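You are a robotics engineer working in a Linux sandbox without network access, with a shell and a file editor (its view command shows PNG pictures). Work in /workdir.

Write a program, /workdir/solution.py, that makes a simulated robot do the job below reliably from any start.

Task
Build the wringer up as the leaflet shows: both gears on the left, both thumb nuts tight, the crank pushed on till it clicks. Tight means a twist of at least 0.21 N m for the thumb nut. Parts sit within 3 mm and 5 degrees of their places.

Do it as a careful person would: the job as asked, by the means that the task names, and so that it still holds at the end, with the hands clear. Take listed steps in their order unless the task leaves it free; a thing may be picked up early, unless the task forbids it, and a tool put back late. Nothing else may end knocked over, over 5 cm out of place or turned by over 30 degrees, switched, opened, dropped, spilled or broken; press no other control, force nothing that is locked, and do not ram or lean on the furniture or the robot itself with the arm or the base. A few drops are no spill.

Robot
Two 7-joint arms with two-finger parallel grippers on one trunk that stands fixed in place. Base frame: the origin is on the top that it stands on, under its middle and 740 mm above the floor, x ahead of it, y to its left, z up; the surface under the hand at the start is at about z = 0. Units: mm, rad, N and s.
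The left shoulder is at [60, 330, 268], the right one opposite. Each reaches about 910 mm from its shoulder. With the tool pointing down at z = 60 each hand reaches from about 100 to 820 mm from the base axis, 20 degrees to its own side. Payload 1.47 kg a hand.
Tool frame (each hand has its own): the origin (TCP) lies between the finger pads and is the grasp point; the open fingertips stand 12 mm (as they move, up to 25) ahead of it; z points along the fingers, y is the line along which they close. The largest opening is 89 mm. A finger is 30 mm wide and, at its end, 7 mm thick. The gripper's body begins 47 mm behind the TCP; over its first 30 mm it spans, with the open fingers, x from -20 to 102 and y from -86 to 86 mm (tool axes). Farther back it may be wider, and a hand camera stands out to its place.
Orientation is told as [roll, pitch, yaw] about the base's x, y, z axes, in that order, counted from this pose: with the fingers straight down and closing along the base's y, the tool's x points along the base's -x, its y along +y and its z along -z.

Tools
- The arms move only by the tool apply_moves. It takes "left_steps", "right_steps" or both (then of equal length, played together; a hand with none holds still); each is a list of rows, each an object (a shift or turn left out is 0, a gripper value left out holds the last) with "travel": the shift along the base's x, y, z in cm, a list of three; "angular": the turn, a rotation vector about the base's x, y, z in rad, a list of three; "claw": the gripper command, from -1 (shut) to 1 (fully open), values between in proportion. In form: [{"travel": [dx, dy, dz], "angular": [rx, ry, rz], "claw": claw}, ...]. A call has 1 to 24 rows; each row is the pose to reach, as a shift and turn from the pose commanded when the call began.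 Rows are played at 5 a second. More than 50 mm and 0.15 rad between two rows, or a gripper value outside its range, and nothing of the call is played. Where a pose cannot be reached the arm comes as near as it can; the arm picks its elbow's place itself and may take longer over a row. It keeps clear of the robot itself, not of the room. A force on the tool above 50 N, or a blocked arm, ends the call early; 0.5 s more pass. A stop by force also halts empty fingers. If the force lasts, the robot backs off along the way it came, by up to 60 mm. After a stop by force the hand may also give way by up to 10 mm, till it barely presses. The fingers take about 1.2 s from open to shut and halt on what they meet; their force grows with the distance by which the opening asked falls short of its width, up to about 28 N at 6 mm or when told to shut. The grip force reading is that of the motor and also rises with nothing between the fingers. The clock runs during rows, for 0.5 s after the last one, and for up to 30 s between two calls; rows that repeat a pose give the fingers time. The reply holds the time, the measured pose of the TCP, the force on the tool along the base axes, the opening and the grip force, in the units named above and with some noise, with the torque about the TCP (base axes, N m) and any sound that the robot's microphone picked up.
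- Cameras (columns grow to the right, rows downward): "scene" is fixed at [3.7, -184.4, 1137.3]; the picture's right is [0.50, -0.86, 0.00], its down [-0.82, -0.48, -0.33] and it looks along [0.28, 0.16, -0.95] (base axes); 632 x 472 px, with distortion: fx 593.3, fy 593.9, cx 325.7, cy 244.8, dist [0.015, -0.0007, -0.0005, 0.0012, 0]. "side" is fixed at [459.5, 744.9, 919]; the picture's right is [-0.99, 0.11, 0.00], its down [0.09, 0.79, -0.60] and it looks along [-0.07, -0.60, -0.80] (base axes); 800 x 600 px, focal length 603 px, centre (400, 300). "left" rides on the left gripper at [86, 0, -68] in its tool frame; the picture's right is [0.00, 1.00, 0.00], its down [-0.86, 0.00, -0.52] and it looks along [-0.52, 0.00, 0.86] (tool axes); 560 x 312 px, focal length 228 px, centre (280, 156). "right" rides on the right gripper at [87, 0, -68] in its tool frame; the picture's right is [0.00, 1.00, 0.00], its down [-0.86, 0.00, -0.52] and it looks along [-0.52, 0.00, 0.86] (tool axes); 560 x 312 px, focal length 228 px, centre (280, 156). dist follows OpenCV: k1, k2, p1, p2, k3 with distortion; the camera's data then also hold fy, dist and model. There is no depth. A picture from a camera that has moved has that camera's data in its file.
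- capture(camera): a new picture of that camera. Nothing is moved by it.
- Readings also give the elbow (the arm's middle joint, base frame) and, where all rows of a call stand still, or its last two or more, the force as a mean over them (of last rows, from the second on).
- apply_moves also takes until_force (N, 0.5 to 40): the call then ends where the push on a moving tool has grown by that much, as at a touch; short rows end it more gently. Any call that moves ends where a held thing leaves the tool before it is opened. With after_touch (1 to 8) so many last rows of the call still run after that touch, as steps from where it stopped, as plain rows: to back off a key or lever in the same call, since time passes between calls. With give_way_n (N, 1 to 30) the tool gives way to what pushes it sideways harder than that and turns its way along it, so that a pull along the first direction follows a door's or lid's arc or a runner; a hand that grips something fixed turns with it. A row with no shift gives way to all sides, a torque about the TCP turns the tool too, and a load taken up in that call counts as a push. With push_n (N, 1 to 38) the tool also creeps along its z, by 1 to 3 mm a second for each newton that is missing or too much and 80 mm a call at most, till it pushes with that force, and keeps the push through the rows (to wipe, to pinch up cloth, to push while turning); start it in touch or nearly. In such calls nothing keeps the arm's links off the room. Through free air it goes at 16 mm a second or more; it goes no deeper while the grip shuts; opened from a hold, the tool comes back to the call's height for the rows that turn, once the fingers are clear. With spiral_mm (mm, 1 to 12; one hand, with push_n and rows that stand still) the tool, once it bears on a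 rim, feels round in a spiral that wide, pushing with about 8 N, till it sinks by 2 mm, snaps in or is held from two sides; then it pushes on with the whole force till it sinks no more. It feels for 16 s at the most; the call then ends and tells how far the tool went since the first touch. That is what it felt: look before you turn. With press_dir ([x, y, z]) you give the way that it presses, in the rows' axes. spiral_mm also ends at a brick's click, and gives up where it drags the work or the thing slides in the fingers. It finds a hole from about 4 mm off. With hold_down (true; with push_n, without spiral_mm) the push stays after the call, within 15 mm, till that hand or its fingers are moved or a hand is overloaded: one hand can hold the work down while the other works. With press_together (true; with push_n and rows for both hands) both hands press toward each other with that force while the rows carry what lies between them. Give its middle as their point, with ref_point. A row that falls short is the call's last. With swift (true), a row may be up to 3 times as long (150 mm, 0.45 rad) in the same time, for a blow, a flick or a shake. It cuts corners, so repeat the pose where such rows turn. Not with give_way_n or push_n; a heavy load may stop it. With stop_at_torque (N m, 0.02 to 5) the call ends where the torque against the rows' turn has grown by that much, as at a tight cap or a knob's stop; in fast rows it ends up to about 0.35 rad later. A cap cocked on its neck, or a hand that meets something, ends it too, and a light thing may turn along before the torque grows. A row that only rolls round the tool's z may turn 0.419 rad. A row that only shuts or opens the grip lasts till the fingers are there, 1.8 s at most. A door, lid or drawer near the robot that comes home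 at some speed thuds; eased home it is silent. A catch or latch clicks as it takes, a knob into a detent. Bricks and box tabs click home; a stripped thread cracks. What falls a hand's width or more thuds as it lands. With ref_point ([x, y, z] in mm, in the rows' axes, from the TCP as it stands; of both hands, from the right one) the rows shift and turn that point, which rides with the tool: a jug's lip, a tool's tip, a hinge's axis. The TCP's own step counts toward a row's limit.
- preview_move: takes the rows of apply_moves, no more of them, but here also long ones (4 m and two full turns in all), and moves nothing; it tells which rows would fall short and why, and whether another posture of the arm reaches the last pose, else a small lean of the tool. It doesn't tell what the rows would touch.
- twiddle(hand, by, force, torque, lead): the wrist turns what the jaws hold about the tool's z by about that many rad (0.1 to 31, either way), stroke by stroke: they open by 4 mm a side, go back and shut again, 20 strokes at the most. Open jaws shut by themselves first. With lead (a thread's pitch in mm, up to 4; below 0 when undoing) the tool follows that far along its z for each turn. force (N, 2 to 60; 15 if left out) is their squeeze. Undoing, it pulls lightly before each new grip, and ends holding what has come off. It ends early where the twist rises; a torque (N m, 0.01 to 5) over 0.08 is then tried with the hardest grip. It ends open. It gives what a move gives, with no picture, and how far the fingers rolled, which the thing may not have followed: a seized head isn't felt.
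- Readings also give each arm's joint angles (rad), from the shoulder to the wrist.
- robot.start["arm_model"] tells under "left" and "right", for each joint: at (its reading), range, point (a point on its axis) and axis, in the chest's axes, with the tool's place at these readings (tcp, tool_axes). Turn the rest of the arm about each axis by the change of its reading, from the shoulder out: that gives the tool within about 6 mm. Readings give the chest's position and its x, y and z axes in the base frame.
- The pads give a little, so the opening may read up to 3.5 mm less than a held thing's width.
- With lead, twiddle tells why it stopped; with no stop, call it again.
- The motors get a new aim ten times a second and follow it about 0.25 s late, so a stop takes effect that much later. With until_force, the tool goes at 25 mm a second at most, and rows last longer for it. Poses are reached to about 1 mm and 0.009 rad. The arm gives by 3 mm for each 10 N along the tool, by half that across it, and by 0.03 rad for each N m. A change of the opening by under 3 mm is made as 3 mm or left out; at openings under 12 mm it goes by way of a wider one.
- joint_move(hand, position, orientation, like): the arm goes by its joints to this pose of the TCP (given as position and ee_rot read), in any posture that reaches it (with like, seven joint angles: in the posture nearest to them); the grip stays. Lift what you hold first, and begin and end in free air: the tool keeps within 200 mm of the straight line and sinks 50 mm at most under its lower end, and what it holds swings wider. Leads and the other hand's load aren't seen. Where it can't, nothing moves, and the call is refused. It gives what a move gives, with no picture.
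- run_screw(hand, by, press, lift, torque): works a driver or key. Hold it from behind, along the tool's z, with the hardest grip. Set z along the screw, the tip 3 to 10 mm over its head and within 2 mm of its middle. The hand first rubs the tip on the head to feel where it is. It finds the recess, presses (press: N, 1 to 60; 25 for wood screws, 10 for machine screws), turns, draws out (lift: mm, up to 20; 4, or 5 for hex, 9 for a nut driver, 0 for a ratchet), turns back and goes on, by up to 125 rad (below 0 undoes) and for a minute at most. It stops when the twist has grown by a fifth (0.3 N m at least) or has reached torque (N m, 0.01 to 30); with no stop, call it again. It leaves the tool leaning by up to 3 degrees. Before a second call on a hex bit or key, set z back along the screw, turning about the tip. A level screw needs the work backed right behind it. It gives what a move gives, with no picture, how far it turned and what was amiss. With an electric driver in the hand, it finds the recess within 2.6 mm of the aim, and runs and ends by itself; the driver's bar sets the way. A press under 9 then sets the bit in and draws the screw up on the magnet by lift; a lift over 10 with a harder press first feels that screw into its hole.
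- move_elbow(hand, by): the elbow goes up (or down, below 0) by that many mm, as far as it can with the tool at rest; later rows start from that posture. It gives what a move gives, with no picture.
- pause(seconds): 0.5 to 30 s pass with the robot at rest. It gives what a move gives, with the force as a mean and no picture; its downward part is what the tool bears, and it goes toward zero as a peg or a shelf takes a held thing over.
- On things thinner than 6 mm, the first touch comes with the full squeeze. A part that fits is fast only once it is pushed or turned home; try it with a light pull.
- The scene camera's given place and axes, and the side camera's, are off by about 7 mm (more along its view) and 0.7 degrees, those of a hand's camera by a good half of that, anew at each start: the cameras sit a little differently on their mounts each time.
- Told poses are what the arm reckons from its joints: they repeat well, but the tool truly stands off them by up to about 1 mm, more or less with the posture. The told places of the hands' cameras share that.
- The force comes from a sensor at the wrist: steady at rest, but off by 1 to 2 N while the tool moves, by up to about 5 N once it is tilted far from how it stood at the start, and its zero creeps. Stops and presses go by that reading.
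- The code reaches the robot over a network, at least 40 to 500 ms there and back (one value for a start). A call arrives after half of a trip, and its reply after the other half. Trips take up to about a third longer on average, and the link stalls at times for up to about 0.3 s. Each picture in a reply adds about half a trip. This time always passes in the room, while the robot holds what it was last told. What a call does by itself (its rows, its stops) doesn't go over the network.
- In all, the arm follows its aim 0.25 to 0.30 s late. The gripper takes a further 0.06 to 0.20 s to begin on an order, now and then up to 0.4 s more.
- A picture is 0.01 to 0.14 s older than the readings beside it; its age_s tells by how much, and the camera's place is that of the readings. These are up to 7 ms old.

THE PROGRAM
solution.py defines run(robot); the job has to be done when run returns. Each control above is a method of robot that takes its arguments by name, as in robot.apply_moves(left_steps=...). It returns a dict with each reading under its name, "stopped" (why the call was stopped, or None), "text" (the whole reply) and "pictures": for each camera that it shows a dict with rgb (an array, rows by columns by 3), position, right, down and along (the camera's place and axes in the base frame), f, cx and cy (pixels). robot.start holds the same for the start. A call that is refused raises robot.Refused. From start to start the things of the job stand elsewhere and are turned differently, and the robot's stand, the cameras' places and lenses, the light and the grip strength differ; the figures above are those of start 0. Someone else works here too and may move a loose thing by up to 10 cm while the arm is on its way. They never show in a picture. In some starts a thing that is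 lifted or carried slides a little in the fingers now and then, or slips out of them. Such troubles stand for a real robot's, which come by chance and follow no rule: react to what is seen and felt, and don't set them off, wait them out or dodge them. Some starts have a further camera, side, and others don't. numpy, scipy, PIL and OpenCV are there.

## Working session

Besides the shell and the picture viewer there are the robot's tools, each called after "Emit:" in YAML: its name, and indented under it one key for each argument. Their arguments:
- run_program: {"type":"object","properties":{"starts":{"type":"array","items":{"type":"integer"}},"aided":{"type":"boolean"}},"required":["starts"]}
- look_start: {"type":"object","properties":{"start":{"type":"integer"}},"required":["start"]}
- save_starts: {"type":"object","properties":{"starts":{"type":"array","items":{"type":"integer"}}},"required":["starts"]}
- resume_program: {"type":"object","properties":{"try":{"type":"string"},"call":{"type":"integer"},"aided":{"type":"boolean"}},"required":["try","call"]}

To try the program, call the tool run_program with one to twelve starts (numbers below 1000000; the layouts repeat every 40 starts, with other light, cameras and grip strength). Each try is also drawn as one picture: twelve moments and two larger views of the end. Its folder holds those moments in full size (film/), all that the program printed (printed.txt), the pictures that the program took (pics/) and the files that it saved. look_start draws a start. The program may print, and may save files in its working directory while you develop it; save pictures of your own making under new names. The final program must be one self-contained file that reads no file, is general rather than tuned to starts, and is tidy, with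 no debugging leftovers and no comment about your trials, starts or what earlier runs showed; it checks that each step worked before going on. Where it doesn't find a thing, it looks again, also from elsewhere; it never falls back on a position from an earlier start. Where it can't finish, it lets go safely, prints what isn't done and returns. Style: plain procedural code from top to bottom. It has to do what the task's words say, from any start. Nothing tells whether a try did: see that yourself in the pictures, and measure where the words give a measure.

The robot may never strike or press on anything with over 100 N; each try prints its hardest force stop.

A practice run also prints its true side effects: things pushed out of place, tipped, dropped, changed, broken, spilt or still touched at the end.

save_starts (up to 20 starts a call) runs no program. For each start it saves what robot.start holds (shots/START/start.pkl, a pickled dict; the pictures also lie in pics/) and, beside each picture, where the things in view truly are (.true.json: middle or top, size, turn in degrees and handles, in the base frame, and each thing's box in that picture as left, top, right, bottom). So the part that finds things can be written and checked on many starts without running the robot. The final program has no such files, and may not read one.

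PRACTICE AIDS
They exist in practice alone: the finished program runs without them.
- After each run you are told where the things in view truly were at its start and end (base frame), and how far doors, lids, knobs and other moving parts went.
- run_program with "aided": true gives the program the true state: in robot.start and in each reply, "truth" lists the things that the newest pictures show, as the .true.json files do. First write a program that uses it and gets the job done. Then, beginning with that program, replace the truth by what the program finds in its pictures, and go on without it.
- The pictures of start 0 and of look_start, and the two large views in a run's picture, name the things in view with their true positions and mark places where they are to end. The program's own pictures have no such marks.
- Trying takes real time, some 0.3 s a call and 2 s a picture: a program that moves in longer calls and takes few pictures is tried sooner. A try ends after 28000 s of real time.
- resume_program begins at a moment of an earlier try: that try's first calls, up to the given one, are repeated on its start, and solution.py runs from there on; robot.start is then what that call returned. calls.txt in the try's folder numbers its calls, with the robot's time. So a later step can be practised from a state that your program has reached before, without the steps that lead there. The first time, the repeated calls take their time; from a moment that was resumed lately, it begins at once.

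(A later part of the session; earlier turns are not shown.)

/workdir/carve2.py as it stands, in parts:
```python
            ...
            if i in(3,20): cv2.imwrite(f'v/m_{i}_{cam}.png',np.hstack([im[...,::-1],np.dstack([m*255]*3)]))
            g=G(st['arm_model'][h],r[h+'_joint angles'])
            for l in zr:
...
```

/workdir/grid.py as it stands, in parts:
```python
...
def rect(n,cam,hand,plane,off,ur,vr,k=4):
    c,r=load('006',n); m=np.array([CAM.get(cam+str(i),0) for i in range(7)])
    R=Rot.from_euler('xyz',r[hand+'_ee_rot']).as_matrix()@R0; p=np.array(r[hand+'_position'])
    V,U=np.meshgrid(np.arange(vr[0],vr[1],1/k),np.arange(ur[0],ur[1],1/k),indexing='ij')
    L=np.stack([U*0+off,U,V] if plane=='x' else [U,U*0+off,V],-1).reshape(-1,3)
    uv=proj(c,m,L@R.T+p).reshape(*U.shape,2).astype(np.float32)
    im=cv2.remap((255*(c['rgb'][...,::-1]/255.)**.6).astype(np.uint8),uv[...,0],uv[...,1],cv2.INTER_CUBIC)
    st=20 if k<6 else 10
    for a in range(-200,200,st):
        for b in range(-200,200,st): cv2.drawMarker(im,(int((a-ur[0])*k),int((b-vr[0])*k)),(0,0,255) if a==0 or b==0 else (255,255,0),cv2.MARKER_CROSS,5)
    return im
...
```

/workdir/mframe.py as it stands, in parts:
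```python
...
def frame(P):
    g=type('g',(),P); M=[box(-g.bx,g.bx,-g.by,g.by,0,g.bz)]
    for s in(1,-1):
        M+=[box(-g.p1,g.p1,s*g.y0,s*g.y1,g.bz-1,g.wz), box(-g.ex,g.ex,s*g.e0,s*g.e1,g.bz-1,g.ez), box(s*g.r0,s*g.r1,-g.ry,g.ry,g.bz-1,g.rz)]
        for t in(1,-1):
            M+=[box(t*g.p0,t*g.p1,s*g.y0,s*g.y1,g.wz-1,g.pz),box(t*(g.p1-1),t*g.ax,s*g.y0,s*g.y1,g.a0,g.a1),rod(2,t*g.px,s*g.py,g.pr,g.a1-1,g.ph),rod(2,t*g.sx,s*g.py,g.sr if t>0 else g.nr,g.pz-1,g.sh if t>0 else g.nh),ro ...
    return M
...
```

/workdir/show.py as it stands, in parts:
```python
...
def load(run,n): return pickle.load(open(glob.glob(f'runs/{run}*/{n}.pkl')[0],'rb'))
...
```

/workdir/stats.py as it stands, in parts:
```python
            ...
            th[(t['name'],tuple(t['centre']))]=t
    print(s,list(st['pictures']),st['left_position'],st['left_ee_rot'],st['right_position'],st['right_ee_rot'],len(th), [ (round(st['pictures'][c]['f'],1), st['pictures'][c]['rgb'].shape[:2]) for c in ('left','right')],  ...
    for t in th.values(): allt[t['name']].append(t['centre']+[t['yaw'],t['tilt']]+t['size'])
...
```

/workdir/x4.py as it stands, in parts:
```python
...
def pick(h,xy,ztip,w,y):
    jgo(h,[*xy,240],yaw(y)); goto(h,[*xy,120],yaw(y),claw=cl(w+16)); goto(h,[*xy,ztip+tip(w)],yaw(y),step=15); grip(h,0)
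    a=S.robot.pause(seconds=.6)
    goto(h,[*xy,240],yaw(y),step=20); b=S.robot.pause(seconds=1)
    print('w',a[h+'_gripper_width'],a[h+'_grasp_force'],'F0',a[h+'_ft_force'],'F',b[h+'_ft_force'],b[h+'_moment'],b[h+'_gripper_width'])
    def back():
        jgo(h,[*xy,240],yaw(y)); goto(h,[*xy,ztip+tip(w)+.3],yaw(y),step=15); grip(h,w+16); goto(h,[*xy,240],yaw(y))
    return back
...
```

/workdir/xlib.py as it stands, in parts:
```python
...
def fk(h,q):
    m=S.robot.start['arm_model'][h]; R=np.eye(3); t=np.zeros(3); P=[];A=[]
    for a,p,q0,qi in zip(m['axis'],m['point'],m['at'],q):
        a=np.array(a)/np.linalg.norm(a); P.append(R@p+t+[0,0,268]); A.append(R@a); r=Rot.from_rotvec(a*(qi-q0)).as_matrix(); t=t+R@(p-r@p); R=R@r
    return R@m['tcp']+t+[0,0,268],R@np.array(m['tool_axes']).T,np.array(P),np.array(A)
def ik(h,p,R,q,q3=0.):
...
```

View /workdir/v/a.png

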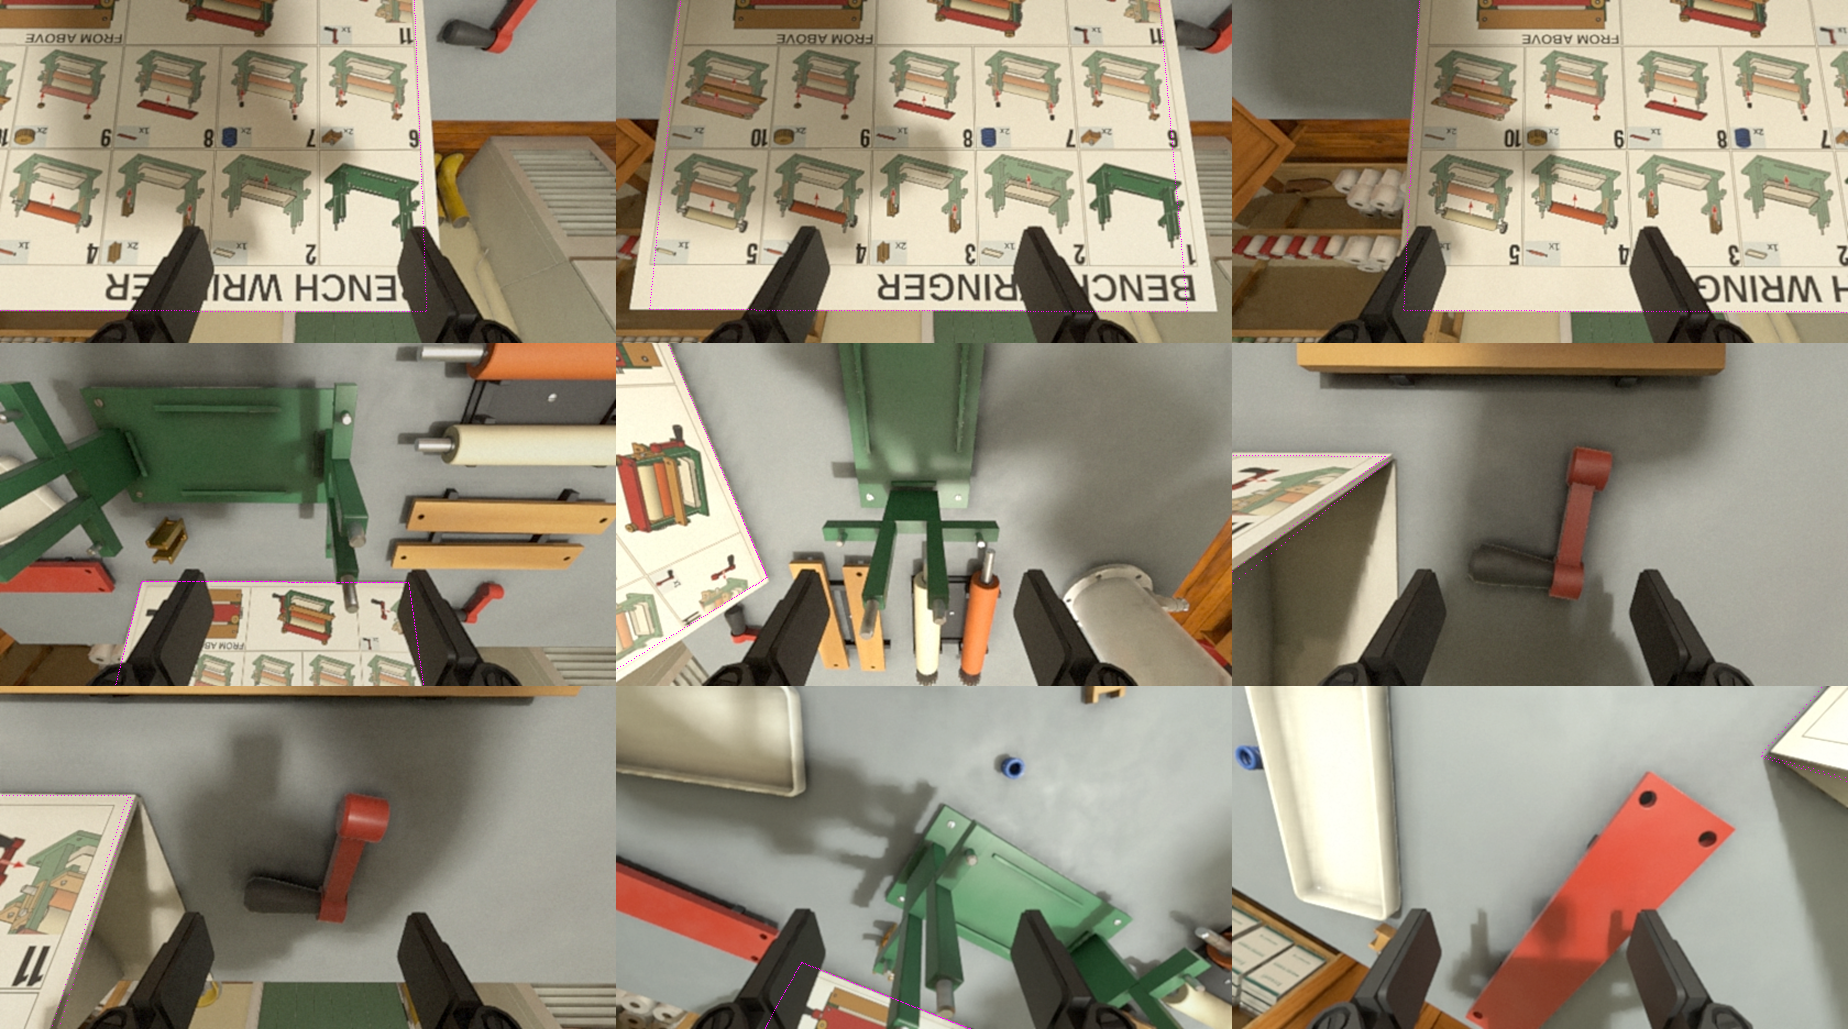

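View /workdir/v/map0.png

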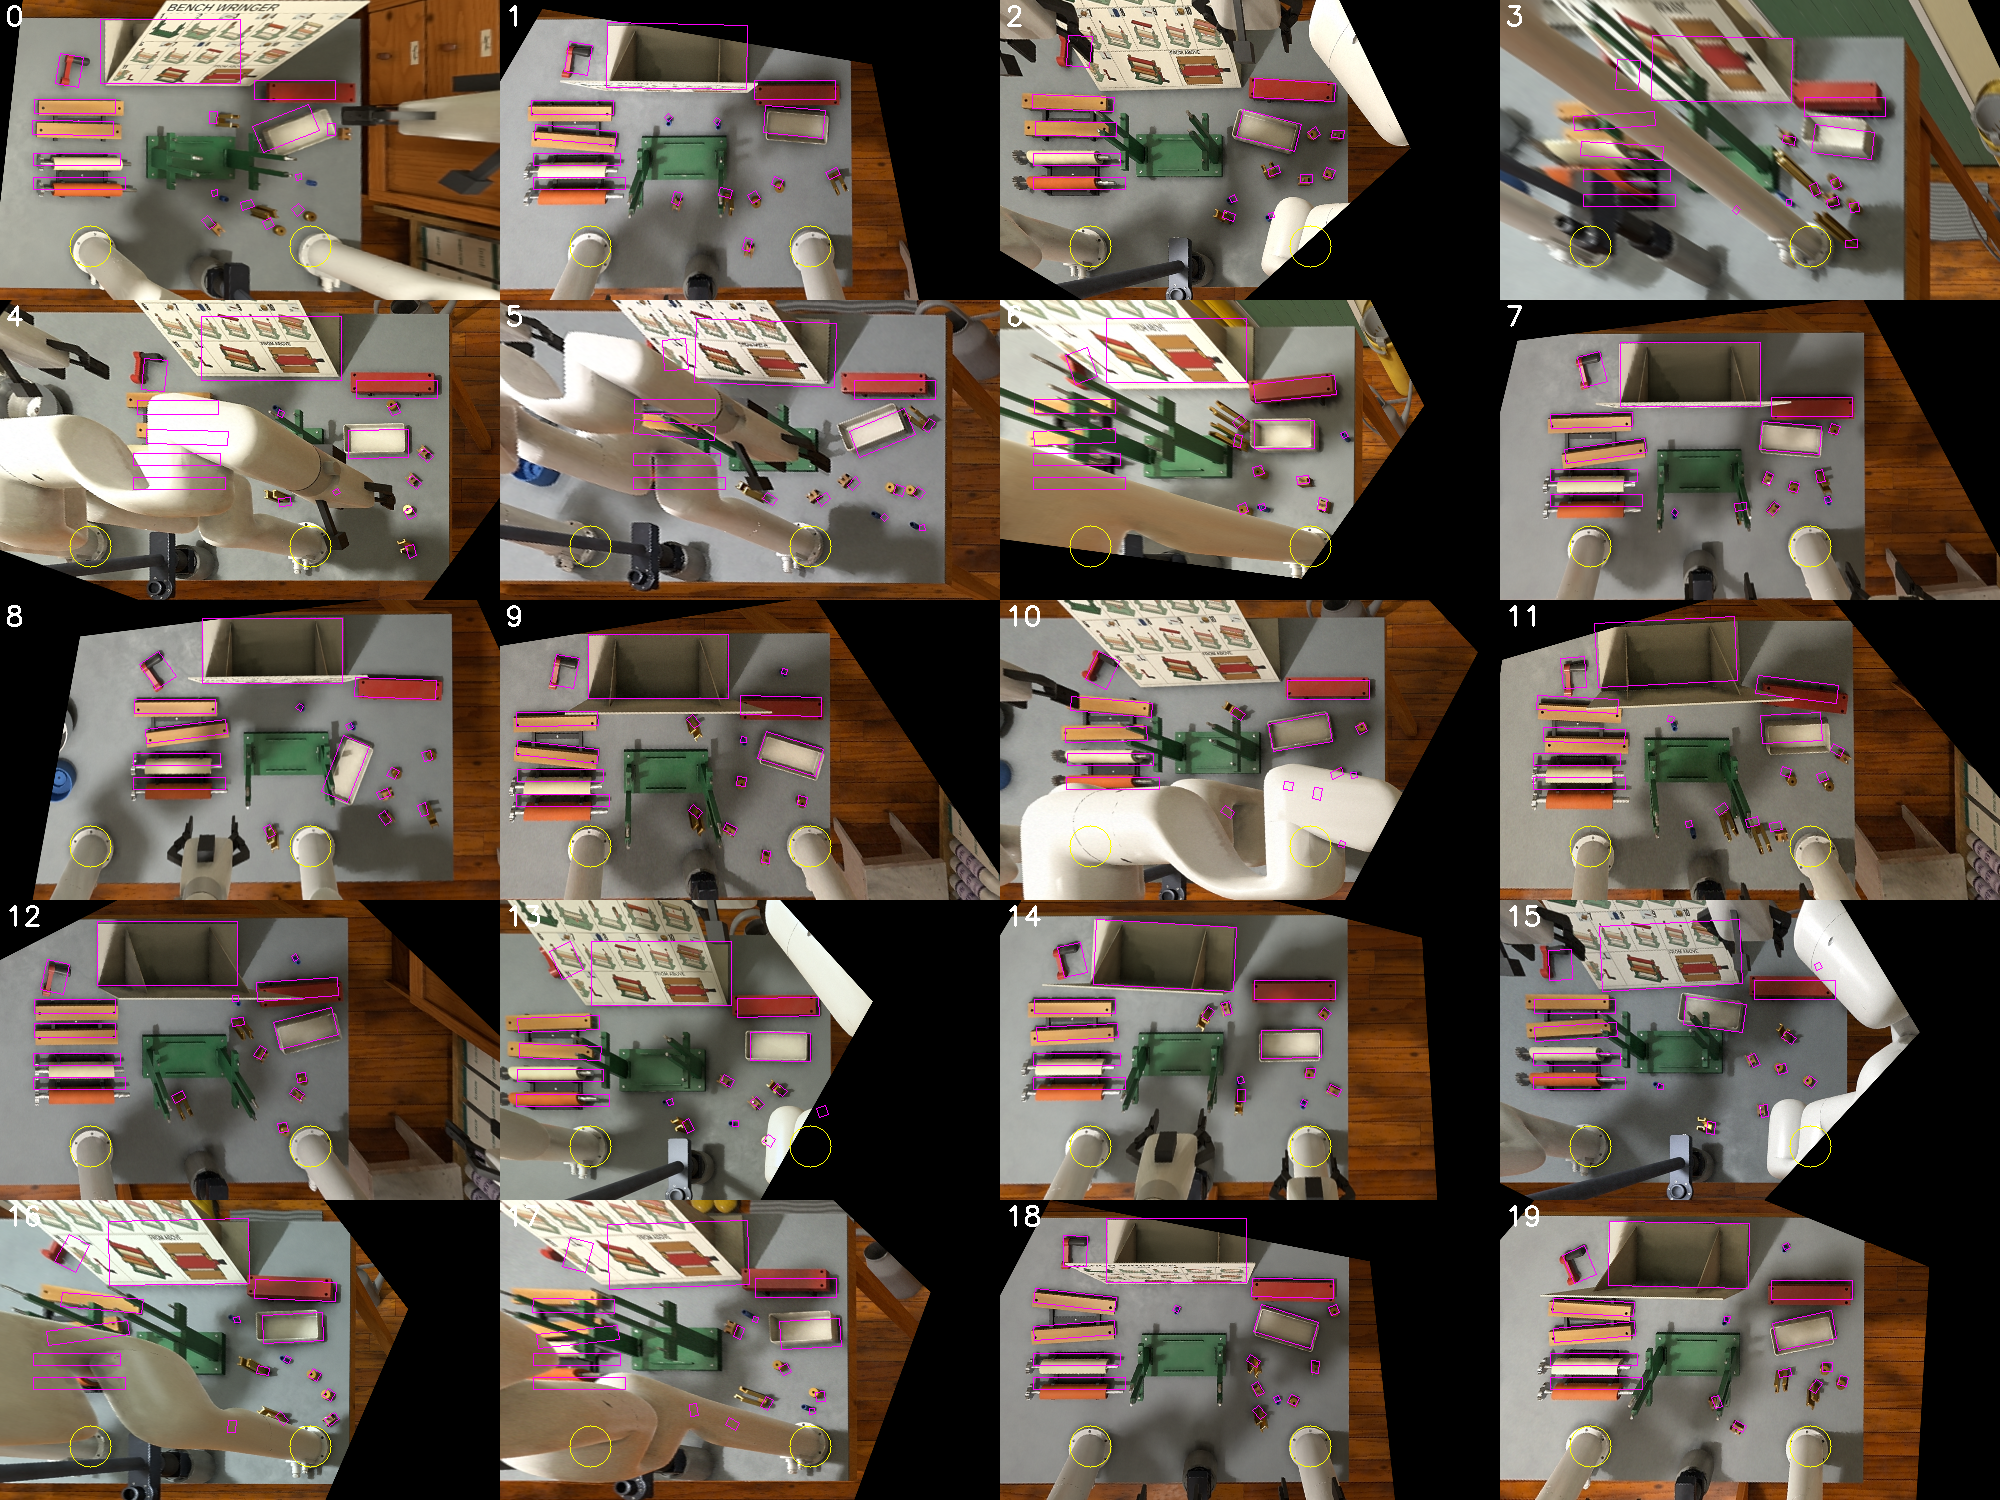

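```bash
cd /workdir && cat > src/00_head.py <<'EOF'
"""Builds the bench wringer in the order of its leaflet.

The hand cameras find the frame and the parts and fit solid models to their edges. One hand carries
each part to just above its place, both cameras measure it there against the frame, and it goes in
under a force guard. Lengths are in mm, poses are 4 x 4 matrices in the base frame.
"""
import functools
import itertools
from types import SimpleNamespace as Record

import cv2
import numpy as np
from scipy.ndimage import map_coordinates
from scipy.sparse.csgraph import shortest_path
from scipy.spatial.transform import Rotation

HANDS = ("left", "right")
OTHER = {"left": "right", "right": "left"}
X, Y, Z = np.eye(3)
FINGERS_DOWN = np.diag([-1.0, 1.0, -1.0])
WIDE_OPEN = 89.0

world = Record()


class Setback(Exception):
    """A move or a step did not work out."""


EOF
cat > src/10_geom.py <<'EOF'
# ---------------------------------------------------------------- poses and solids

def pose(position=(0, 0, 0), rotation=np.eye(3)):
    matrix = np.eye(4)
    matrix[:3, :3], matrix[:3, 3] = rotation, position
    return matrix


def shift(x=0, y=0, z=0):
    return pose((x, y, z))


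def turn(axis, degrees):
    return pose(rotation=Rotation.from_rotvec(np.radians(degrees) * np.asarray(axis, float)).as_matrix())


def unit(vectors):
    vectors = np.asarray(vectors, float)
    return vectors / np.maximum(np.linalg.norm(vectors, axis=-1, keepdims=True), 1e-9)


def invert(matrix):
    return pose(-matrix[:3, 3] @ matrix[:3, :3], matrix[:3, :3].T)


def carry(matrix, points):
    return points @ matrix[:3, :3].T + matrix[:3, 3]


def nudge(matrix, change):
    """The pose after a shift and a turn in its own axes."""
    return matrix @ pose(change[:3], Rotation.from_rotvec(change[3:]).as_matrix())


def difference(start, end):
    """The shift and the rotation vector, in base axes, from one pose to another."""
    return end[:3, 3] - start[:3, 3], Rotation.from_matrix(end[:3, :3] @ start[:3, :3].T).as_rotvec()


def apart(first, second):
    return float(np.linalg.norm(first[:3, 3] - second[:3, 3]))


def squared_up(columns):
    left, _, right = np.linalg.svd(np.column_stack(columns))
    return left @ right


def box(x0, x1, y0, y1, z0, z1, tint):
    low, high = np.array([x0, y0, z0], float), np.array([x1, y1, z1], float)
    return [*(low + high) / 2, *np.abs(high - low) / 2, -1, tint]


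def rod(axis, a, b, radius, start, end, tint):
    """A cylinder along axis 0, 1 or 2; a and b are its other two coordinates."""
    return [*np.insert([float(a), b], axis, (start + end) / 2),
            *np.insert([float(radius), radius], axis, abs(end - start) / 2), axis, tint]


def solid(pieces):
    rows = np.array(pieces, float)
    centre, half, axis = rows[:, :3], rows[:, 3:6], rows[:, 6].astype(int)
    return Record(centre=centre, half=half, axis=axis, tint=rows[:, 7].astype(int),
                  round=(axis[:, None] >= 0) & (axis[:, None] != np.arange(3)),
                  low=(centre - half).min(0), high=(centre + half).max(0), creases=None, balls=None)


def distance(shape, points):
    """Signed distance of points from a solid, in the solid's own axes."""
    offset = np.abs(points[:, None] - shape.centre)
    radial = np.sqrt((offset ** 2 * shape.round).sum(2, keepdims=True))
    over = np.where(shape.round, radial, offset) - shape.half
    outside = (np.maximum(over, 0) ** 2 * np.where(shape.round, 0.5, 1)).sum(2)
    return (np.sqrt(outside) + np.minimum(over.max(2), 0)).min(1)


def blocked(shape, eye, points, grow=-0.2):
    """Which points the solid hides from the eye."""
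    half = np.maximum(shape.half + grow, 0.01)
    start, ray = (points[:, None] - shape.centre) / half, (eye - points)[:, None] / half + 1e-12
    near, far = (-1 - start) / ray, (1 - start) / ray
    enter, leave = np.minimum(near, far).max(2), np.maximum(near, far).min(2)
    a, b = (ray * ray * shape.round).sum(2) + 1e-12, (ray * start * shape.round).sum(2)
    gap = b * b - a * ((start * start * shape.round).sum(2) - 1)
    root = np.sqrt(np.maximum(gap, 0))
    enter, leave = np.maximum(enter, (-b - root) / a), np.minimum(leave, (-b + root) / a)
    return ((gap > 0) & (np.maximum(enter, 0) < np.minimum(leave, 1))).any(1)


def balls(shape):
    """Rows of x, y, z and radius that fill a solid."""
    if shape.balls is None:
        rows = []
        for centre, half, curved, tint in zip(shape.centre, shape.half, shape.round, shape.tint):
            radius = half.min()
            if tint != HOLE:
                counts = np.ceil(2 * (half - radius) / max(1.4 * radius, 7)).astype(int) + 1
                grid = np.array(list(itertools.product(
                    *(np.linspace(radius - h, h - radius, n) for h, n in zip(half, counts)))))
                reach = np.linalg.norm(grid * curved, axis=1, keepdims=True)
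                grid = np.where(curved, grid * np.minimum(1, (half - radius) / np.maximum(reach, 1e-6)), grid)
                rows += [[*(centre + point), radius] for point in grid]
        shape.balls = np.array(rows)
    return shape.balls


def corners(shape):
    return np.array(list(itertools.product(*zip(shape.low, shape.high))))


def middle(thing):
    return carry(thing.pose, (thing.shape.low + thing.shape.high) / 2)


EOF
cat > src/20_parts.py <<'EOF'
# ---------------------------------------------------------------- the things of the job

HOLE, STEEL, DARK, GREEN, BRASS, BLUE, RED, ORANGE, TAN, CREAM, WHITE = range(11)
BOTH = (1, -1)
PAIRS = list(itertools.product(BOTH, BOTH))
HALF_TURNS = [turn(Z, 0), turn(Z, 180)]
ALL_TURNS = [turn(Z, angle) for angle in range(0, 360, 30)]


def fingertip(width):
    """How far the fingertips stand ahead of the TCP at this opening."""
    return np.sqrt(55 ** 2 - (width / 2 - 9) ** 2) - 30


@functools.cache
def gripper(width):
    tip, pad = fingertip(width), width / 2
    swing = np.arcsin((pad - 9) / 55) + 0.42
    pieces = []
    for side in BOTH:
        root, joint = np.array([pad + 11, tip - 45]), np.array([pad + 26, tip - 61])
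        knuckle = np.array([35 + 51 * np.sin(swing), -91 + 51 * np.cos(swing)])
        pieces += [box(-15.5, 15.5, side * pad, side * (pad + 7.5), tip - 39, tip, DARK),
                   box(-8.5, 8.5, side * (pad + 4), side * (pad + 13.5), tip - 45, tip - 10, DARK),
                   rod(0, side * root[0], root[1], 6.5, -13, 13, DARK)]
        pieces += [rod(0, side * y, z, 8, -8, 8, DARK)
                   for y, z in ((root + joint) / 2, joint, (joint + knuckle) / 2, knuckle)]
    return solid(pieces + [box(-21, 21, -52, 52, -59, -47, WHITE), box(-27, 27, -54, 54, -107, -53, WHITE),
                           box(-38, 38, -50, 50, -165, -89, WHITE), box(-62, -32, -20, 20, -125, -83, DARK),
                           box(72, 108, -16, 16, -100, -63, DARK), box(36, 80, -10, 10, -132, -95, DARK)])


def grasp(tips, closing, approach, width):
    """A way to hold a part: the tool's pose in the part's axes, with the fingertips' middle at tips."""
    closing, approach = unit(closing), unit(approach)
    axes = np.column_stack([np.cross(closing, approach), closing, approach])
    return Record(pose=pose(np.asarray(tips) - approach * fingertip(width), axes), width=width)


def channel(height):
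    """The four flanges by which a fork or a block rides on the posts."""
    return [box(a * 11, a * 18, b * 8, b * 11.5, 0, height, BRASS) for a, b in PAIRS]


def roller(tint, shaft_end):
    return [rod(1, 0, 0, 18, -92.5, 92.5, tint), rod(1, 0, 0, 6, -shaft_end, 123, STEEL),
            rod(1, 0, 0, 18.5, 122, 132, STEEL)]


def kind(name, tint, pieces, grasps=(), count=1, rests=(), twins=HALF_TURNS[:1], turns=360, rack=0, pinches=()):
    """A kind of thing, in the axes that it has in the wringer.

    grasps are those that can fit it; rests are the directions that can point down when it lies,
    the one that it is best fitted from first; twins are the turns that leave it as it is; turns is
    the range in degrees over which it looks different; rack is the height of its rack; pinches are
    the middle, the direction and the width of each pair of faces that the pads can hold.
    """
    return Record(name=name, tint=tint, shape=solid(pieces), grasps=list(grasps), count=count,
                  rests=[unit(down) for down in rests or [-Z]], twins=twins, turns=turns, rack=rack,
                  pinches=list(pinches))


FRAME = kind("frame", GREEN, [box(-62, 62, -126, 126, 0, 10, GREEN)] + [
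    piece for s in BOTH for piece in (
        box(-27, 27, s * 103, s * 117, 9, 76, GREEN), box(-25, 25, s * 91.5, s * 95.5, 9, 15, GREEN),
        box(s * 43.5, s * 47.5, -60, 60, 9, 15, GREEN), rod(2, 20, s * 110, 4, 159, 182, STEEL),
        rod(2, -20, s * 110, 4, 159, 173, STEEL))] + [
    piece for a, s in PAIRS for piece in (
        box(a * 13, a * 27, s * 103, s * 117, 75, 160, GREEN), box(a * 26, a * 76, s * 103, s * 117, 74, 88, GREEN),
        rod(2, a * 58, s * 110, 3, 87, 100, STEEL))])
LEAFLET = kind("leaflet", WHITE, [box(-3, 0, -210, 210, 0, 298, WHITE)])
LEAFLET_LEAN = turn(Y, 28)
LEAFLET_STAND = solid([box(z * 0.53 - 5, 195, -212, 212, z, z + 27, WHITE) for z in range(0, 265, 27)])
CRADLE = solid([box(-27, 27, s * 52, s * 68, -30, 0, DARK) for s in BOTH] + [box(-37, 37, -70, 70, -30, -25, DARK)])
RACK = solid([box(-36, 36, s * 58, s * 76, -12, -0.5, DARK) for s in BOTH] + [box(-36, 36, -70, 70, -12, -8, DARK)])

PAN = kind("drip pan", WHITE,
           [box(-41, 41, -89, 89, 0, 2.5, WHITE)] + [box(s * 39, s * 42, -90, 90, 0, 20, WHITE) for s in BOTH]
           + [box(-42, 42, s * 87, s * 90, 0, 20, WHITE) for s in BOTH],
           [grasp((40.5, -12 * s, 7.5), s * X, -Z, 3) for s in BOTH], twins=HALF_TURNS, turns=180)
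FORK = kind("bearing fork", BRASS,
            [box(-12, 12, -11.5, 11.5, 0, 6, BRASS)] + [box(s * 7, s * 12, -11.5, 11.5, 0, 50, BRASS) for s in BOTH]
            + channel(50), [grasp((0, 0, 39.5), Y, -Z, 23)], count=2, rests=[-Z, X, Y, Z], twins=HALF_TURNS,
            turns=180, pinches=[((0, 0, 25), Y, 23), ((0, 0, 25), X, 36)])
ROLLER_GRASPS = [grasp((0, -10 * s, -8), s * X, -Z, 36) for s in BOTH]
DRIVEN = kind("driven roller", ORANGE, roller(ORANGE, 145), ROLLER_GRASPS, rack=12)
TOP = kind("top roller", CREAM, roller(CREAM, 128), ROLLER_GRASPS, rack=12)
BLOCK = kind("pressure block", BRASS,
             [box(-12, 12, -11.5, 11.5, 0, 12, BRASS), rod(2, 0, 0, 4, 11, 22, STEEL)] + channel(12),
             [grasp((0, 0, 5.5), Y, -Z, 23)], count=2, rests=[-Z, X, Y], twins=HALF_TURNS, turns=180,
             pinches=[((0, 0, 7), Y, 23), ((0, 0, 7), X, 36)])
SPRING = kind("pressure spring", BLUE, [rod(2, 0, 0, 8.4, 0, 18, BLUE), rod(2, 0, 0, 5, -0.12, 18.12, HOLE)],
              [grasp((0, 0, 7), Y, -Z, 17)], count=2, rests=[-Z, X], twins=ALL_TURNS, turns=0,
              pinches=[((0, 0, 9), Y, 17)])
BAR = kind("top bar", RED,
           [box(-28, 28, -122, 122, 0, 10, RED)] + [rod(2, a * 20, s * 110, 5, -0.12, 10.12, HOLE) for a, s in PAIRS],
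           [grasp((0, 0, 0), s * X, -Z, 56) for s in BOTH], turns=180, rack=12)
NUT = kind("thumb nut", BRASS, [rod(2, 0, 0, 13.7, 0, 13, BRASS), rod(2, 0, 0, 4, -0.12, 13.12, HOLE)],
           [grasp((0, 0, 3), Y, -Z, 27)], count=2, rests=[-Z, X], twins=ALL_TURNS, turns=0,
           pinches=[((0, 0, 6.5), Y, 27)])
BOARD = kind("feed board", TAN,
             [box(-21, 21, -122, 122, 0, 8, TAN)] + [rod(2, 0, s * 110, 4, -0.12, 8.12, HOLE) for s in BOTH],
             [grasp((0, 0, 1), s * X, -Z, 42) for s in BOTH], count=2, turns=180, rack=12)
CRANK = kind("crank", RED,
             [rod(1, 0, 0, 12, -22, 0, RED), box(-6.4, 6.4, -18.8, -5.8, -70, 0, RED),
              rod(1, 0, -70, 10, -19.5, -2, RED), rod(1, 0, -70, 9.5, -40, -19, DARK),
              rod(1, 0, -70, 11.5, -70, -39, DARK)],
             [grasp((0, -1 - 15.5 * np.sin(lean) - 3, -4 * np.sin(lean)), X, (0, np.cos(lean), -np.sin(lean)), 24)
              for lean in (0.2, 0.35, 0.5)],
             rests=[Y, X, -X], pinches=[((0, -55, -70), Z, 23), ((0, -11, 0), X, 24)])
KINDS = (PAN, FORK, DRIVEN, TOP, BLOCK, SPRING, BAR, NUT, BOARD, CRANK)


EOF
cat > src/30_arm.py <<'EOF'
# ---------------------------------------------------------------- the arms and the room that they need

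# Link, place from the shoulder with all joints at zero, and radius; the left arm is the mirror image.
ARM_BALLS = np.array([
    (0, 0, 0, -290, 68), (0, 0, 0, -230, 47), (0, 0, 0, -190, 47), (0, 0, 0, -150, 47), (1, 0, 0, -100, 47),
    (1, 0, 5, -50, 51), (1, 0, 10, 0, 56), (2, 0, 68, 0, 57), (2, 0, 66, 55, 56), (2, 0, 55, 110, 55),
    (2, 0, 15, 155, 50), (2, 0, 0, 190, 48), (3, 5, 0, 225, 48), (3, 45, 10, 280, 55), (4, 52, -50, 293, 48),
    (4, 35, -52, 345, 46), (4, 0, -45, 395, 45), (4, -25, -5, 430, 47), (4, -25, 0, 465, 43),
    (5, -25, -20, 510, 32), (5, -25, -48, 550, 27), (5, -25, -48, 590, 28), (5, -25, -35, 635, 42),
    (6, -25, 20, 635, 45), (6, -65, 0, 632, 43), (6, -101, 0, 635, 45), (6, -101, 0, 675, 43),
    (6, -101, 0, 710, 41)])
ARM_LINKS = ARM_BALLS[:, 0]
MAST = solid([rod(2, 0, 0, 60, 0, 160, DARK), box(-90, 35, -45, 45, 150, 260, DARK)]
             + [rod(2, -25 - 0.25 * (z - 204), 0, 35, z - 40, z + 40, DARK) for z in range(280, 720, 80)]
             + [box(-250, 120, -260, 260, 760, 1200, DARK)])
TRANSIT_GAP = 25


def model_arm(start, hand):
    model, chest = start["arm_model"][hand], np.array(start["chest position"])
    axes, points = unit(model["axis"]), np.array(model["point"]) + chest
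    twists = np.zeros((7, 4, 4))
    twists[:, :3, :3] = [np.cross(np.eye(3), axis) for axis in axes]
    twists[:, :3, 3] = np.cross(points, axes)
    arm = Record(axes=axes, points=points, twists=twists, at=np.array(model["at"]), shoulder=points[1],
                 limits=np.array(model["range"]).T, tool=pose(model["tcp"] + chest, squared_up(model["tool_axes"])))
    places = ARM_BALLS[:, 1:4] * [1, -np.sign(arm.shoulder[1]), 1] + arm.shoulder
    upright = link_poses(arm, np.zeros((1, 7)))[0]
    arm.balls = np.array([[*carry(invert(upright[link]), place), 1] for link, place in zip(ARM_LINKS, places)])
    return arm


def link_poses(arm, joints):
    angles = (joints - arm.at)[:, :, None, None]
    steps = np.eye(4) + np.sin(angles) * arm.twists + (1 - np.cos(angles)) * (arm.twists @ arm.twists)
    links = np.tile(np.eye(4), (len(joints), 8, 1, 1))
    for index in range(7):
        links[:, index + 1] = links[:, index] @ steps[:, index]
    return links


def tool_poses(arm, joints):
    return link_poses(arm, joints)[:, 7] @ arm.tool


def jacobians(arm, joints):
    links = link_poses(arm, joints)
    tools = links[:, 7] @ arm.tool
    axes = (links[:, :7, :3, :3] @ arm.axes[:, :, None])[..., 0]
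    points = (links[:, :7, :3, :3] @ arm.points[:, :, None])[..., 0] + links[:, :7, :3, 3]
    return tools, np.concatenate([np.cross(axes, tools[:, None, :3, 3] - points) / 300, axes], 2)


def solve(arm, target, joints, rounds, wrap=False):
    """Moves each row of joints the shortest way to the tool pose; also tells which got there in good shape."""
    for _ in range(rounds):
        tools, columns = jacobians(arm, joints)
        error = np.hstack([(target[:3, 3] - tools[:, :3, 3]) / 300,
                           Rotation.from_matrix(target[:3, :3] @ tools[:, :3, :3].transpose(0, 2, 1)).as_rotvec()])
        square = columns.transpose(0, 2, 1) @ columns
        there = np.abs(error).max(1) < 1e-3
        if there.all():
            break
        step = (columns @ np.linalg.solve(square + 1e-3 * np.eye(6), error[..., None]))[..., 0]
        joints = joints + step * np.minimum(1, 0.5 / np.maximum(np.abs(step).max(1, keepdims=True), 1e-9))
        if wrap:
            joints[:, ::2] = (joints[:, ::2] + np.pi) % (2 * np.pi) - np.pi
            joints[:, 1::2] = np.clip(joints[:, 1::2], *arm.limits[:, 1::2])
    inside = ((joints > arm.limits[0] + 0.07) & (joints < arm.limits[1] - 0.07)).all(1)
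    return joints, there & inside & (np.linalg.eigvalsh(square)[:, 0] > 0.1 ** 2)


def joints_of(hand):
    return np.array(world.reading[hand + "_joint angles"])


def tool_of(hand):
    angles = Rotation.from_euler("xyz", world.reading[hand + "_ee_rot"])
    return pose(world.reading[hand + "_position"], angles.as_matrix() @ FINGERS_DOWN)


def opening_of(hand):
    return float(np.clip(world.reading[hand + "_gripper_width"], 0, WIDE_OPEN))


def hand_balls(width, load=None):
    """The balls of a gripper and of the part in it, in tool axes."""
    rows = balls(gripper(round(width)))
    if load is None:
        return rows
    held = balls(load.shape)
    return np.vstack([rows, np.column_stack([carry(load.grip, held[:, :3]), held[:, 3]])])


def placed_balls(hand, joints, rows):
    """The centres of an arm's balls, followed by those of its hand, for each row of joints; and their radii."""
    arm = world.arms[hand]
    links = link_poses(arm, joints)
    tools = links[:, 7] @ arm.tool
    own = (links[:, ARM_LINKS] @ arm.balls[:, :, None])[..., :3, 0]
    carried = rows[:, :3] @ tools[:, :3, :3].transpose(0, 2, 1) + tools[:, None, :3, 3]
    return np.concatenate([own, carried], 1), np.concatenate([ARM_BALLS[:, 4], rows[:, 3]])


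def obstacles(without=None):
    loose = [part for part in world.parts if part is not without and part.hand is None]
    return world.fixtures + loose


def room(points, radii, things):
    """How far each ball stays from the table and from the things."""
    flat, size = points.reshape(-1, 3), np.broadcast_to(radii, points.shape[:-1]).reshape(-1)
    free = flat[:, 2] - size
    for thing in things:
        local = carry(invert(thing.pose), flat)
        near = np.maximum(thing.shape.low - local, local - thing.shape.high).max(1) - size < 20
        if near.any():
            free[near] = np.minimum(free[near], distance(thing.shape, local[near]) - size[near])
    return free.reshape(points.shape[:-1])


def between(points, radii, others, other_radii):
    """The least gap between two sets of balls, for each row."""
    square = ((points ** 2).sum(-1)[..., None] + (others ** 2).sum(-1)[..., None, :]
              - 2 * points @ others.swapaxes(-1, -2))
    return (np.sqrt(np.maximum(square, 0)) - radii[:, None] - other_radii).min((-1, -2))


def hand_gaps(rows, gap):
    """The fingers may come as near as the gap; the rest of the hand keeps a little more."""
    return np.where((rows[:, 2] > -55) & (rows[:, 3] < 10), gap, max(gap, 4))


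def hand_fits(tools, rows, things, gap):
    points = np.array([carry(tool, rows[:, :3]) for tool in tools])
    return room(points, rows[:, 3] + hand_gaps(rows, gap), things).min() >= 0


def other_arm(hand):
    other = OTHER[hand]
    points, radii = placed_balls(other, joints_of(other)[None], hand_balls(opening_of(other), world.load[other]))
    return points[0], radii


def slack(hand, joints, rows, things, gap, company=None):
    """How much room is left beyond what is needed, for each row of joints."""
    points, radii = placed_balls(hand, joints, rows)
    links = np.concatenate([ARM_LINKS, np.full(len(rows), 7)])
    gaps = np.concatenate([np.full(len(ARM_LINKS), max(gap, 14)), hand_gaps(rows, gap)])
    moving = links > 1
    free = [room(points[:, moving], (radii + gaps)[moving], things).min(1)]
    for far, near, need in ((links >= 5, links <= 2, 8), (links == 4, links <= 1, 5),
                            (links == 7, (links == 3) | (links == 4), 8)):
        free.append(between(points[:, far], radii[far], points[:, near], radii[near]) - need)
    if company is None:
        company = ARM_BALLS[:7, 1:4] * [1, 0, 1] + world.arms[OTHER[hand]].shoulder, ARM_BALLS[:7, 4]
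    free.append(between(points, radii, *company) - 30)
    return np.min(free, 0)


def posture(hand, path, rows, things, gap, company=None, spare=0.0):
    """The most comfortable joints that take the tool along the poses of path, or None.

    spare is the turn in rad that the last joint has to have left to either side.
    """
    arm = world.arms[hand]
    wrist = path[-1][:3, 3] - 247 * path[-1][:3, 2] - arm.shoulder
    if np.linalg.norm(wrist) > 725 or not hand_fits(path, rows, things, gap):
        return None
    heading = np.arctan2(wrist[1], wrist[0]) * arm.axes[0, 2]
    seeds = np.array([(heading - 0.5 * swivel, -0.2, swivel, 1.9, roll, bend, spin)
                      for swivel in (0, 0.5, -0.5, 1.3, -1.3) for spin in (-2.1, 0, 2.1)
                      for roll, bend in ((0, 1.5), (1.6, 1.2), (-1.6, 1.2), (0, -0.8))])
    joints, good = solve(arm, path[-1], seeds, 25, wrap=True)
    track = [joints[good & (np.abs(joints[:, 6]) < arm.limits[1, 6] - spare)]]
    for target in path[-2::-1]:
        if len(track[0]):
            joints, good = solve(arm, target, track[0], 8)
            good &= np.abs(joints - track[0]).max(1) < 0.9
            track = [step[good] for step in [joints] + track]
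    track = np.stack(track, 1)
    cost = (np.abs(track[:, -1]) @ [0.1, 0, 0.6, 0, 0.4, 0, 0.1]
            + 3 * np.maximum(0.35 - np.minimum(track - arm.limits[0], arm.limits[1] - track).min(1), 0).sum(1))
    for index in np.argsort(cost)[:20]:
        if slack(hand, track[index], rows, things, gap, company).min() >= 0:
            return Record(hand=hand, track=track[index], cost=cost[index], rows=rows)
    return None


def route(hand, goal, barred):
    """Postures from here to the goal with clear, straight joint moves between them, or None."""
    arm, start = world.arms[hand], joints_of(hand)
    rows, things, company = hand_balls(opening_of(hand), world.load[hand]), obstacles(), other_arm(hand)
    nodes = [start, goal]
    for end, height in itertools.product((start, goal), (70, 180, 300)):
        nodes.append(solve(arm, shift(z=height) @ tool_poses(arm, end[None])[0], end[None], 10)[0][0])
    blend = world.dice.uniform(-0.1, 1.1, (300, 7))
    scatter = world.dice.normal(size=(300, 7)) * np.linspace(0.1, 0.9, 300)[:, None]
    nodes = np.clip(np.vstack([nodes, start + blend * (goal - start) + scatter]),
                    arm.limits[0] + 0.03, arm.limits[1] - 0.03)
    free = slack(hand, nodes, rows, things, TRANSIT_GAP, company)
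    keep = np.flatnonzero((free >= 0) | (np.arange(len(nodes)) < 2))[:70]
    nodes, free = nodes[keep], np.minimum(free[keep], 0)
    lengths = np.linalg.norm((nodes[:, None] - nodes) * [1, 1, 1, 1, 0.7, 0.7, 0.4], axis=2) + 0.5
    lengths[0, [any(np.allclose(node, bad, atol=0.02) for bad in barred) for node in nodes]] = np.inf

    @functools.cache
    def clear(first, second):
        sweep = np.abs(nodes[second] - nodes[first]) @ [600, 600, 500, 500, 300, 300, 130]
        share = np.linspace(0, 1, int(sweep / 25) + 3)
        joints = nodes[first] + share[:, None] * (nodes[second] - nodes[first])
        places = tool_poses(arm, joints)[:, :3, 3]
        if (np.linalg.norm(places - places[0] - share[:, None] * (places[-1] - places[0]), axis=1).max() > 170
                or places[:, 2].min() < min(places[0, 2], places[-1, 2]) - 35):
            return False
        covered = np.linalg.norm(places[:, None] - places[[0, -1]], axis=2)
        allowed = np.minimum((free[[first, second]] - 2 + 0.15 * covered).min(1), 0)
        return all((slack(hand, joints[part::4], rows, things, TRANSIT_GAP, company) >= allowed[part::4]).all()
                   for part in range(min(4, len(joints))))

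    for _ in range(500):
        before = shortest_path(lengths, indices=0, return_predecessors=True)[1]
        if before[1] < 0:
            return None
        chain = [1]
        while chain[0]:
            chain.insert(0, before[chain[0]])
        closed = next((leg for leg in itertools.pairwise(chain) if not clear(*sorted(leg))), None)
        if closed is None:
            return nodes[chain[1:]]
        lengths[closed] = lengths[closed[::-1]] = np.inf
    return None


EOF
```

```text
(no output)
```

```bash
cd /workdir && cat > lib.py <<'EOF'
# loads the source modules into one namespace for offline work
import glob,pickle,json,sys,os,time
import numpy as np
np.set_printoptions(suppress=True,precision=2,linewidth=200)
for _f in sorted(glob.glob('/workdir/src/[0-9]*.py')): exec(compile(open(_f).read(),_f,'exec'))
NAMES={k.name:k for k in KINDS}; NAMES['crank handle']=CRANK
def truth(s):
    th={}
    for f in glob.glob(f'/workdir/shots/{s}/pics/*.true.json'):
        for t in json.load(open(f))['things']: th[(t['name'],tuple(t['centre']))]=t
    return list(th.values())
def start(s): return pickle.load(open(f'/workdir/shots/{s}/start.pkl','rb'))
def true_pose(t):
    n=t['name']; c=np.array(t['centre']); a=t['yaw']
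    if n=='leaflet': return pose([*c[:2],0])@turn(Z,a+90)@shift(-96.5)
    k=NAMES[n]
    if k in(DRIVEN,TOP): return pose(c)@turn(Z,a+180)@shift(0,6.5 if k is DRIVEN else -2)
    if k is CRANK: return pose(c)@turn(Z,a)@shift(-35,35)@turn(Y,-90)
    return pose([*c[:2],t['foot_top_z'][0]])@turn(Z,a+90)
EOF
cat > colstat.py <<'EOF'
from lib import *
out={}
for s in range(40):
    st=start(s); T=[t for t in truth(s) if t['name']!='leaflet']
    for cam in('left','right'):
        c=st['pictures'][cam]; rgb=cv2.GaussianBlur(c['rgb'],(0,0),.7).astype(float)+1
        A=np.stack([c['right'],c['down'],c['along']],1)
        lg=np.log(rgb); ch=lg-lg.mean(2,keepdims=True); grey=(np.abs(ch).max(2)<.15)&(rgb.mean(2)>60); lit=grey&(rgb.mean(2)>np.median(rgb.mean(2)[grey])); white=np.median(rgb[lit],0)
        n=rgb/white; hsv=cv2.cvtColor(n.astype(np.float32),cv2.COLOR_RGB2HSV)
        out.setdefault('white',[]).append([*white/white[1]*100])
        out.setdefault('tablelit',[]).extend(hsv[lit][::3000]*[1,100,100]); out.setdefault('tableshade',[]).extend(hsv[grey&~lit][::3000]*[1,100,100])
        for t in T:
            q=(np.array([*t['centre'][:2],t['foot_top_z'][1]-4])-c['position'])@A
            if q[2]<50: continue
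            u,v=(q[:2]/q[2]*c['f']+[280,156]).round().astype(int)
            if not(8<u<552 and 8<v<200): continue
            p=hsv[v-5:v+6,u-5:u+6].reshape(-1,3)
            if t['name'] not in('drip pan',):
                p=p[np.argsort(-p[:,1]*p[:,2])[:25]]
            out.setdefault(t['name'],[]).append(np.median(p,0)*[1,100,100])
        g=hsv[(hsv[...,0]>100)&(hsv[...,0]<170)&(hsv[...,1]>.25)&(hsv[...,2]>.15)]
        out.setdefault('green',[]).extend(g[::200]*[1,100,100])
for k,v in out.items():
    v=np.array(v); v[:,0]=np.where(v[:,0]>320,v[:,0]-360,v[:,0]); print(f'{k:16s}',len(v),*[np.percentile(v[:,i],[3,15,50,85,97]).round().astype(int) for i in range(3)])
ims=[start(s)['pictures'][h]['rgb'][...,::-1] for s in range(0,24,2) for h in('left','right')]
cv2.imwrite('v/a.png',cv2.resize(np.vstack([np.hstack(ims[i:i+4]) for i in range(0,24,4)]),None,fx=.8,fy=.8,interpolation=cv2.INTER_AREA))
for n in glob.glob('runs/006_start0/*.pkl')[:14]:
    c,r=pickle.load(open(n,'rb')); o=[]
    for h in HANDS:
        world.reading=r; L=invert(tool_of(h))@pose(c['position'],squared_up([c['right'],c['down'],c['along']]))
        if np.linalg.norm(L[:3,3])<130: print(h,L[:3,3],L[:3,2]*100)
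EOF
python3 colstat.py
```

```text
white            80 [ 95  98 102 106 110] [100 100 100 100 100] [ 85  88  95  99 103]
tablelit         1156 [ 14  33 194 223 257] [ 1  1  5 12 16] [ 80  90 101 134 151]
tableshade       1168 [  8  34 119 220 270] [ 1  2  7 14 21] [40 48 67 82 91]
drip pan         59 [31 34 37 43 94] [ 1  4 12 24 27] [ 81  85 102 121 141]
bearing fork     58 [28 33 37 39 43] [32 51 63 81 97] [ 54  63  81 104 121]
pressure block   58 [27 29 30 31 64] [35 43 53 60 65] [ 45  60  84 109 117]
top bar          65 [6 6 8 9 9] [71 73 77 79 80] [ 51  56  67  95 107]
feed board       77 [30 31 31 32 33] [47 50 54 58 60] [ 91 100 124 133 136]
crank handle     46 [  4   4   6 216 228] [ 4  7 61 69 70] [ 27  37  66 111 123]
green            2965 [104 121 133 140 147] [25 27 34 46 56] [20 28 48 71 84]
pressure spring  73 [220 222 224 225 225] [39 47 53 59 62] [39 46 63 75 81]
top roller       25 [ 39  39  42  50 211] [ 8 14 21 25 27] [112 131 148 153 160]
thumb nut        62 [35 35 37 40 50] [32 61 67 76 80] [ 58  66  90 121 139]
driven roller    5 [18 19 20 20 21] [74 74 75 75 75] [127 134 144 145 145]
right [ 86.9    0.11 -67.8 ] [-51.78  -0.1   85.55]
right [ 86.6   -0.68 -68.03] [-51.69  -0.09  85.61]
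left [ 87.2    0.08 -68.67] [-51.7    0.12  85.6 ]
left [ 87.37   0.06 -68.6 ] [-51.62   0.02  85.65]
left [ 87.2    0.14 -68.67] [-51.69  -0.05  85.6 ]
right [ 86.9    0.11 -67.9 ] [-51.79  -0.1   85.54]
right [ 86.64  -0.88 -67.33] [-51.83   0.07  85.52]
left [ 87.37   0.06 -68.6 ] [-51.62   0.02  85.65]
right [ 86.6   -0.75 -68.03] [-51.69  -0.    85.61]
left [ 87.37   0.06 -68.6 ] [-51.62   0.02  85.65]
left [ 87.14   0.2  -68.75] [-51.61   0.01  85.66]
left [ 87.37   0.06 -68.6 ] [-51.62   0.02  85.65]
left [ 87.37   0.06 -68.6 ] [-51.62   0.02  85.65]
right [ 86.6   -0.65 -68.03] [-51.69  -0.02  85.61]
```

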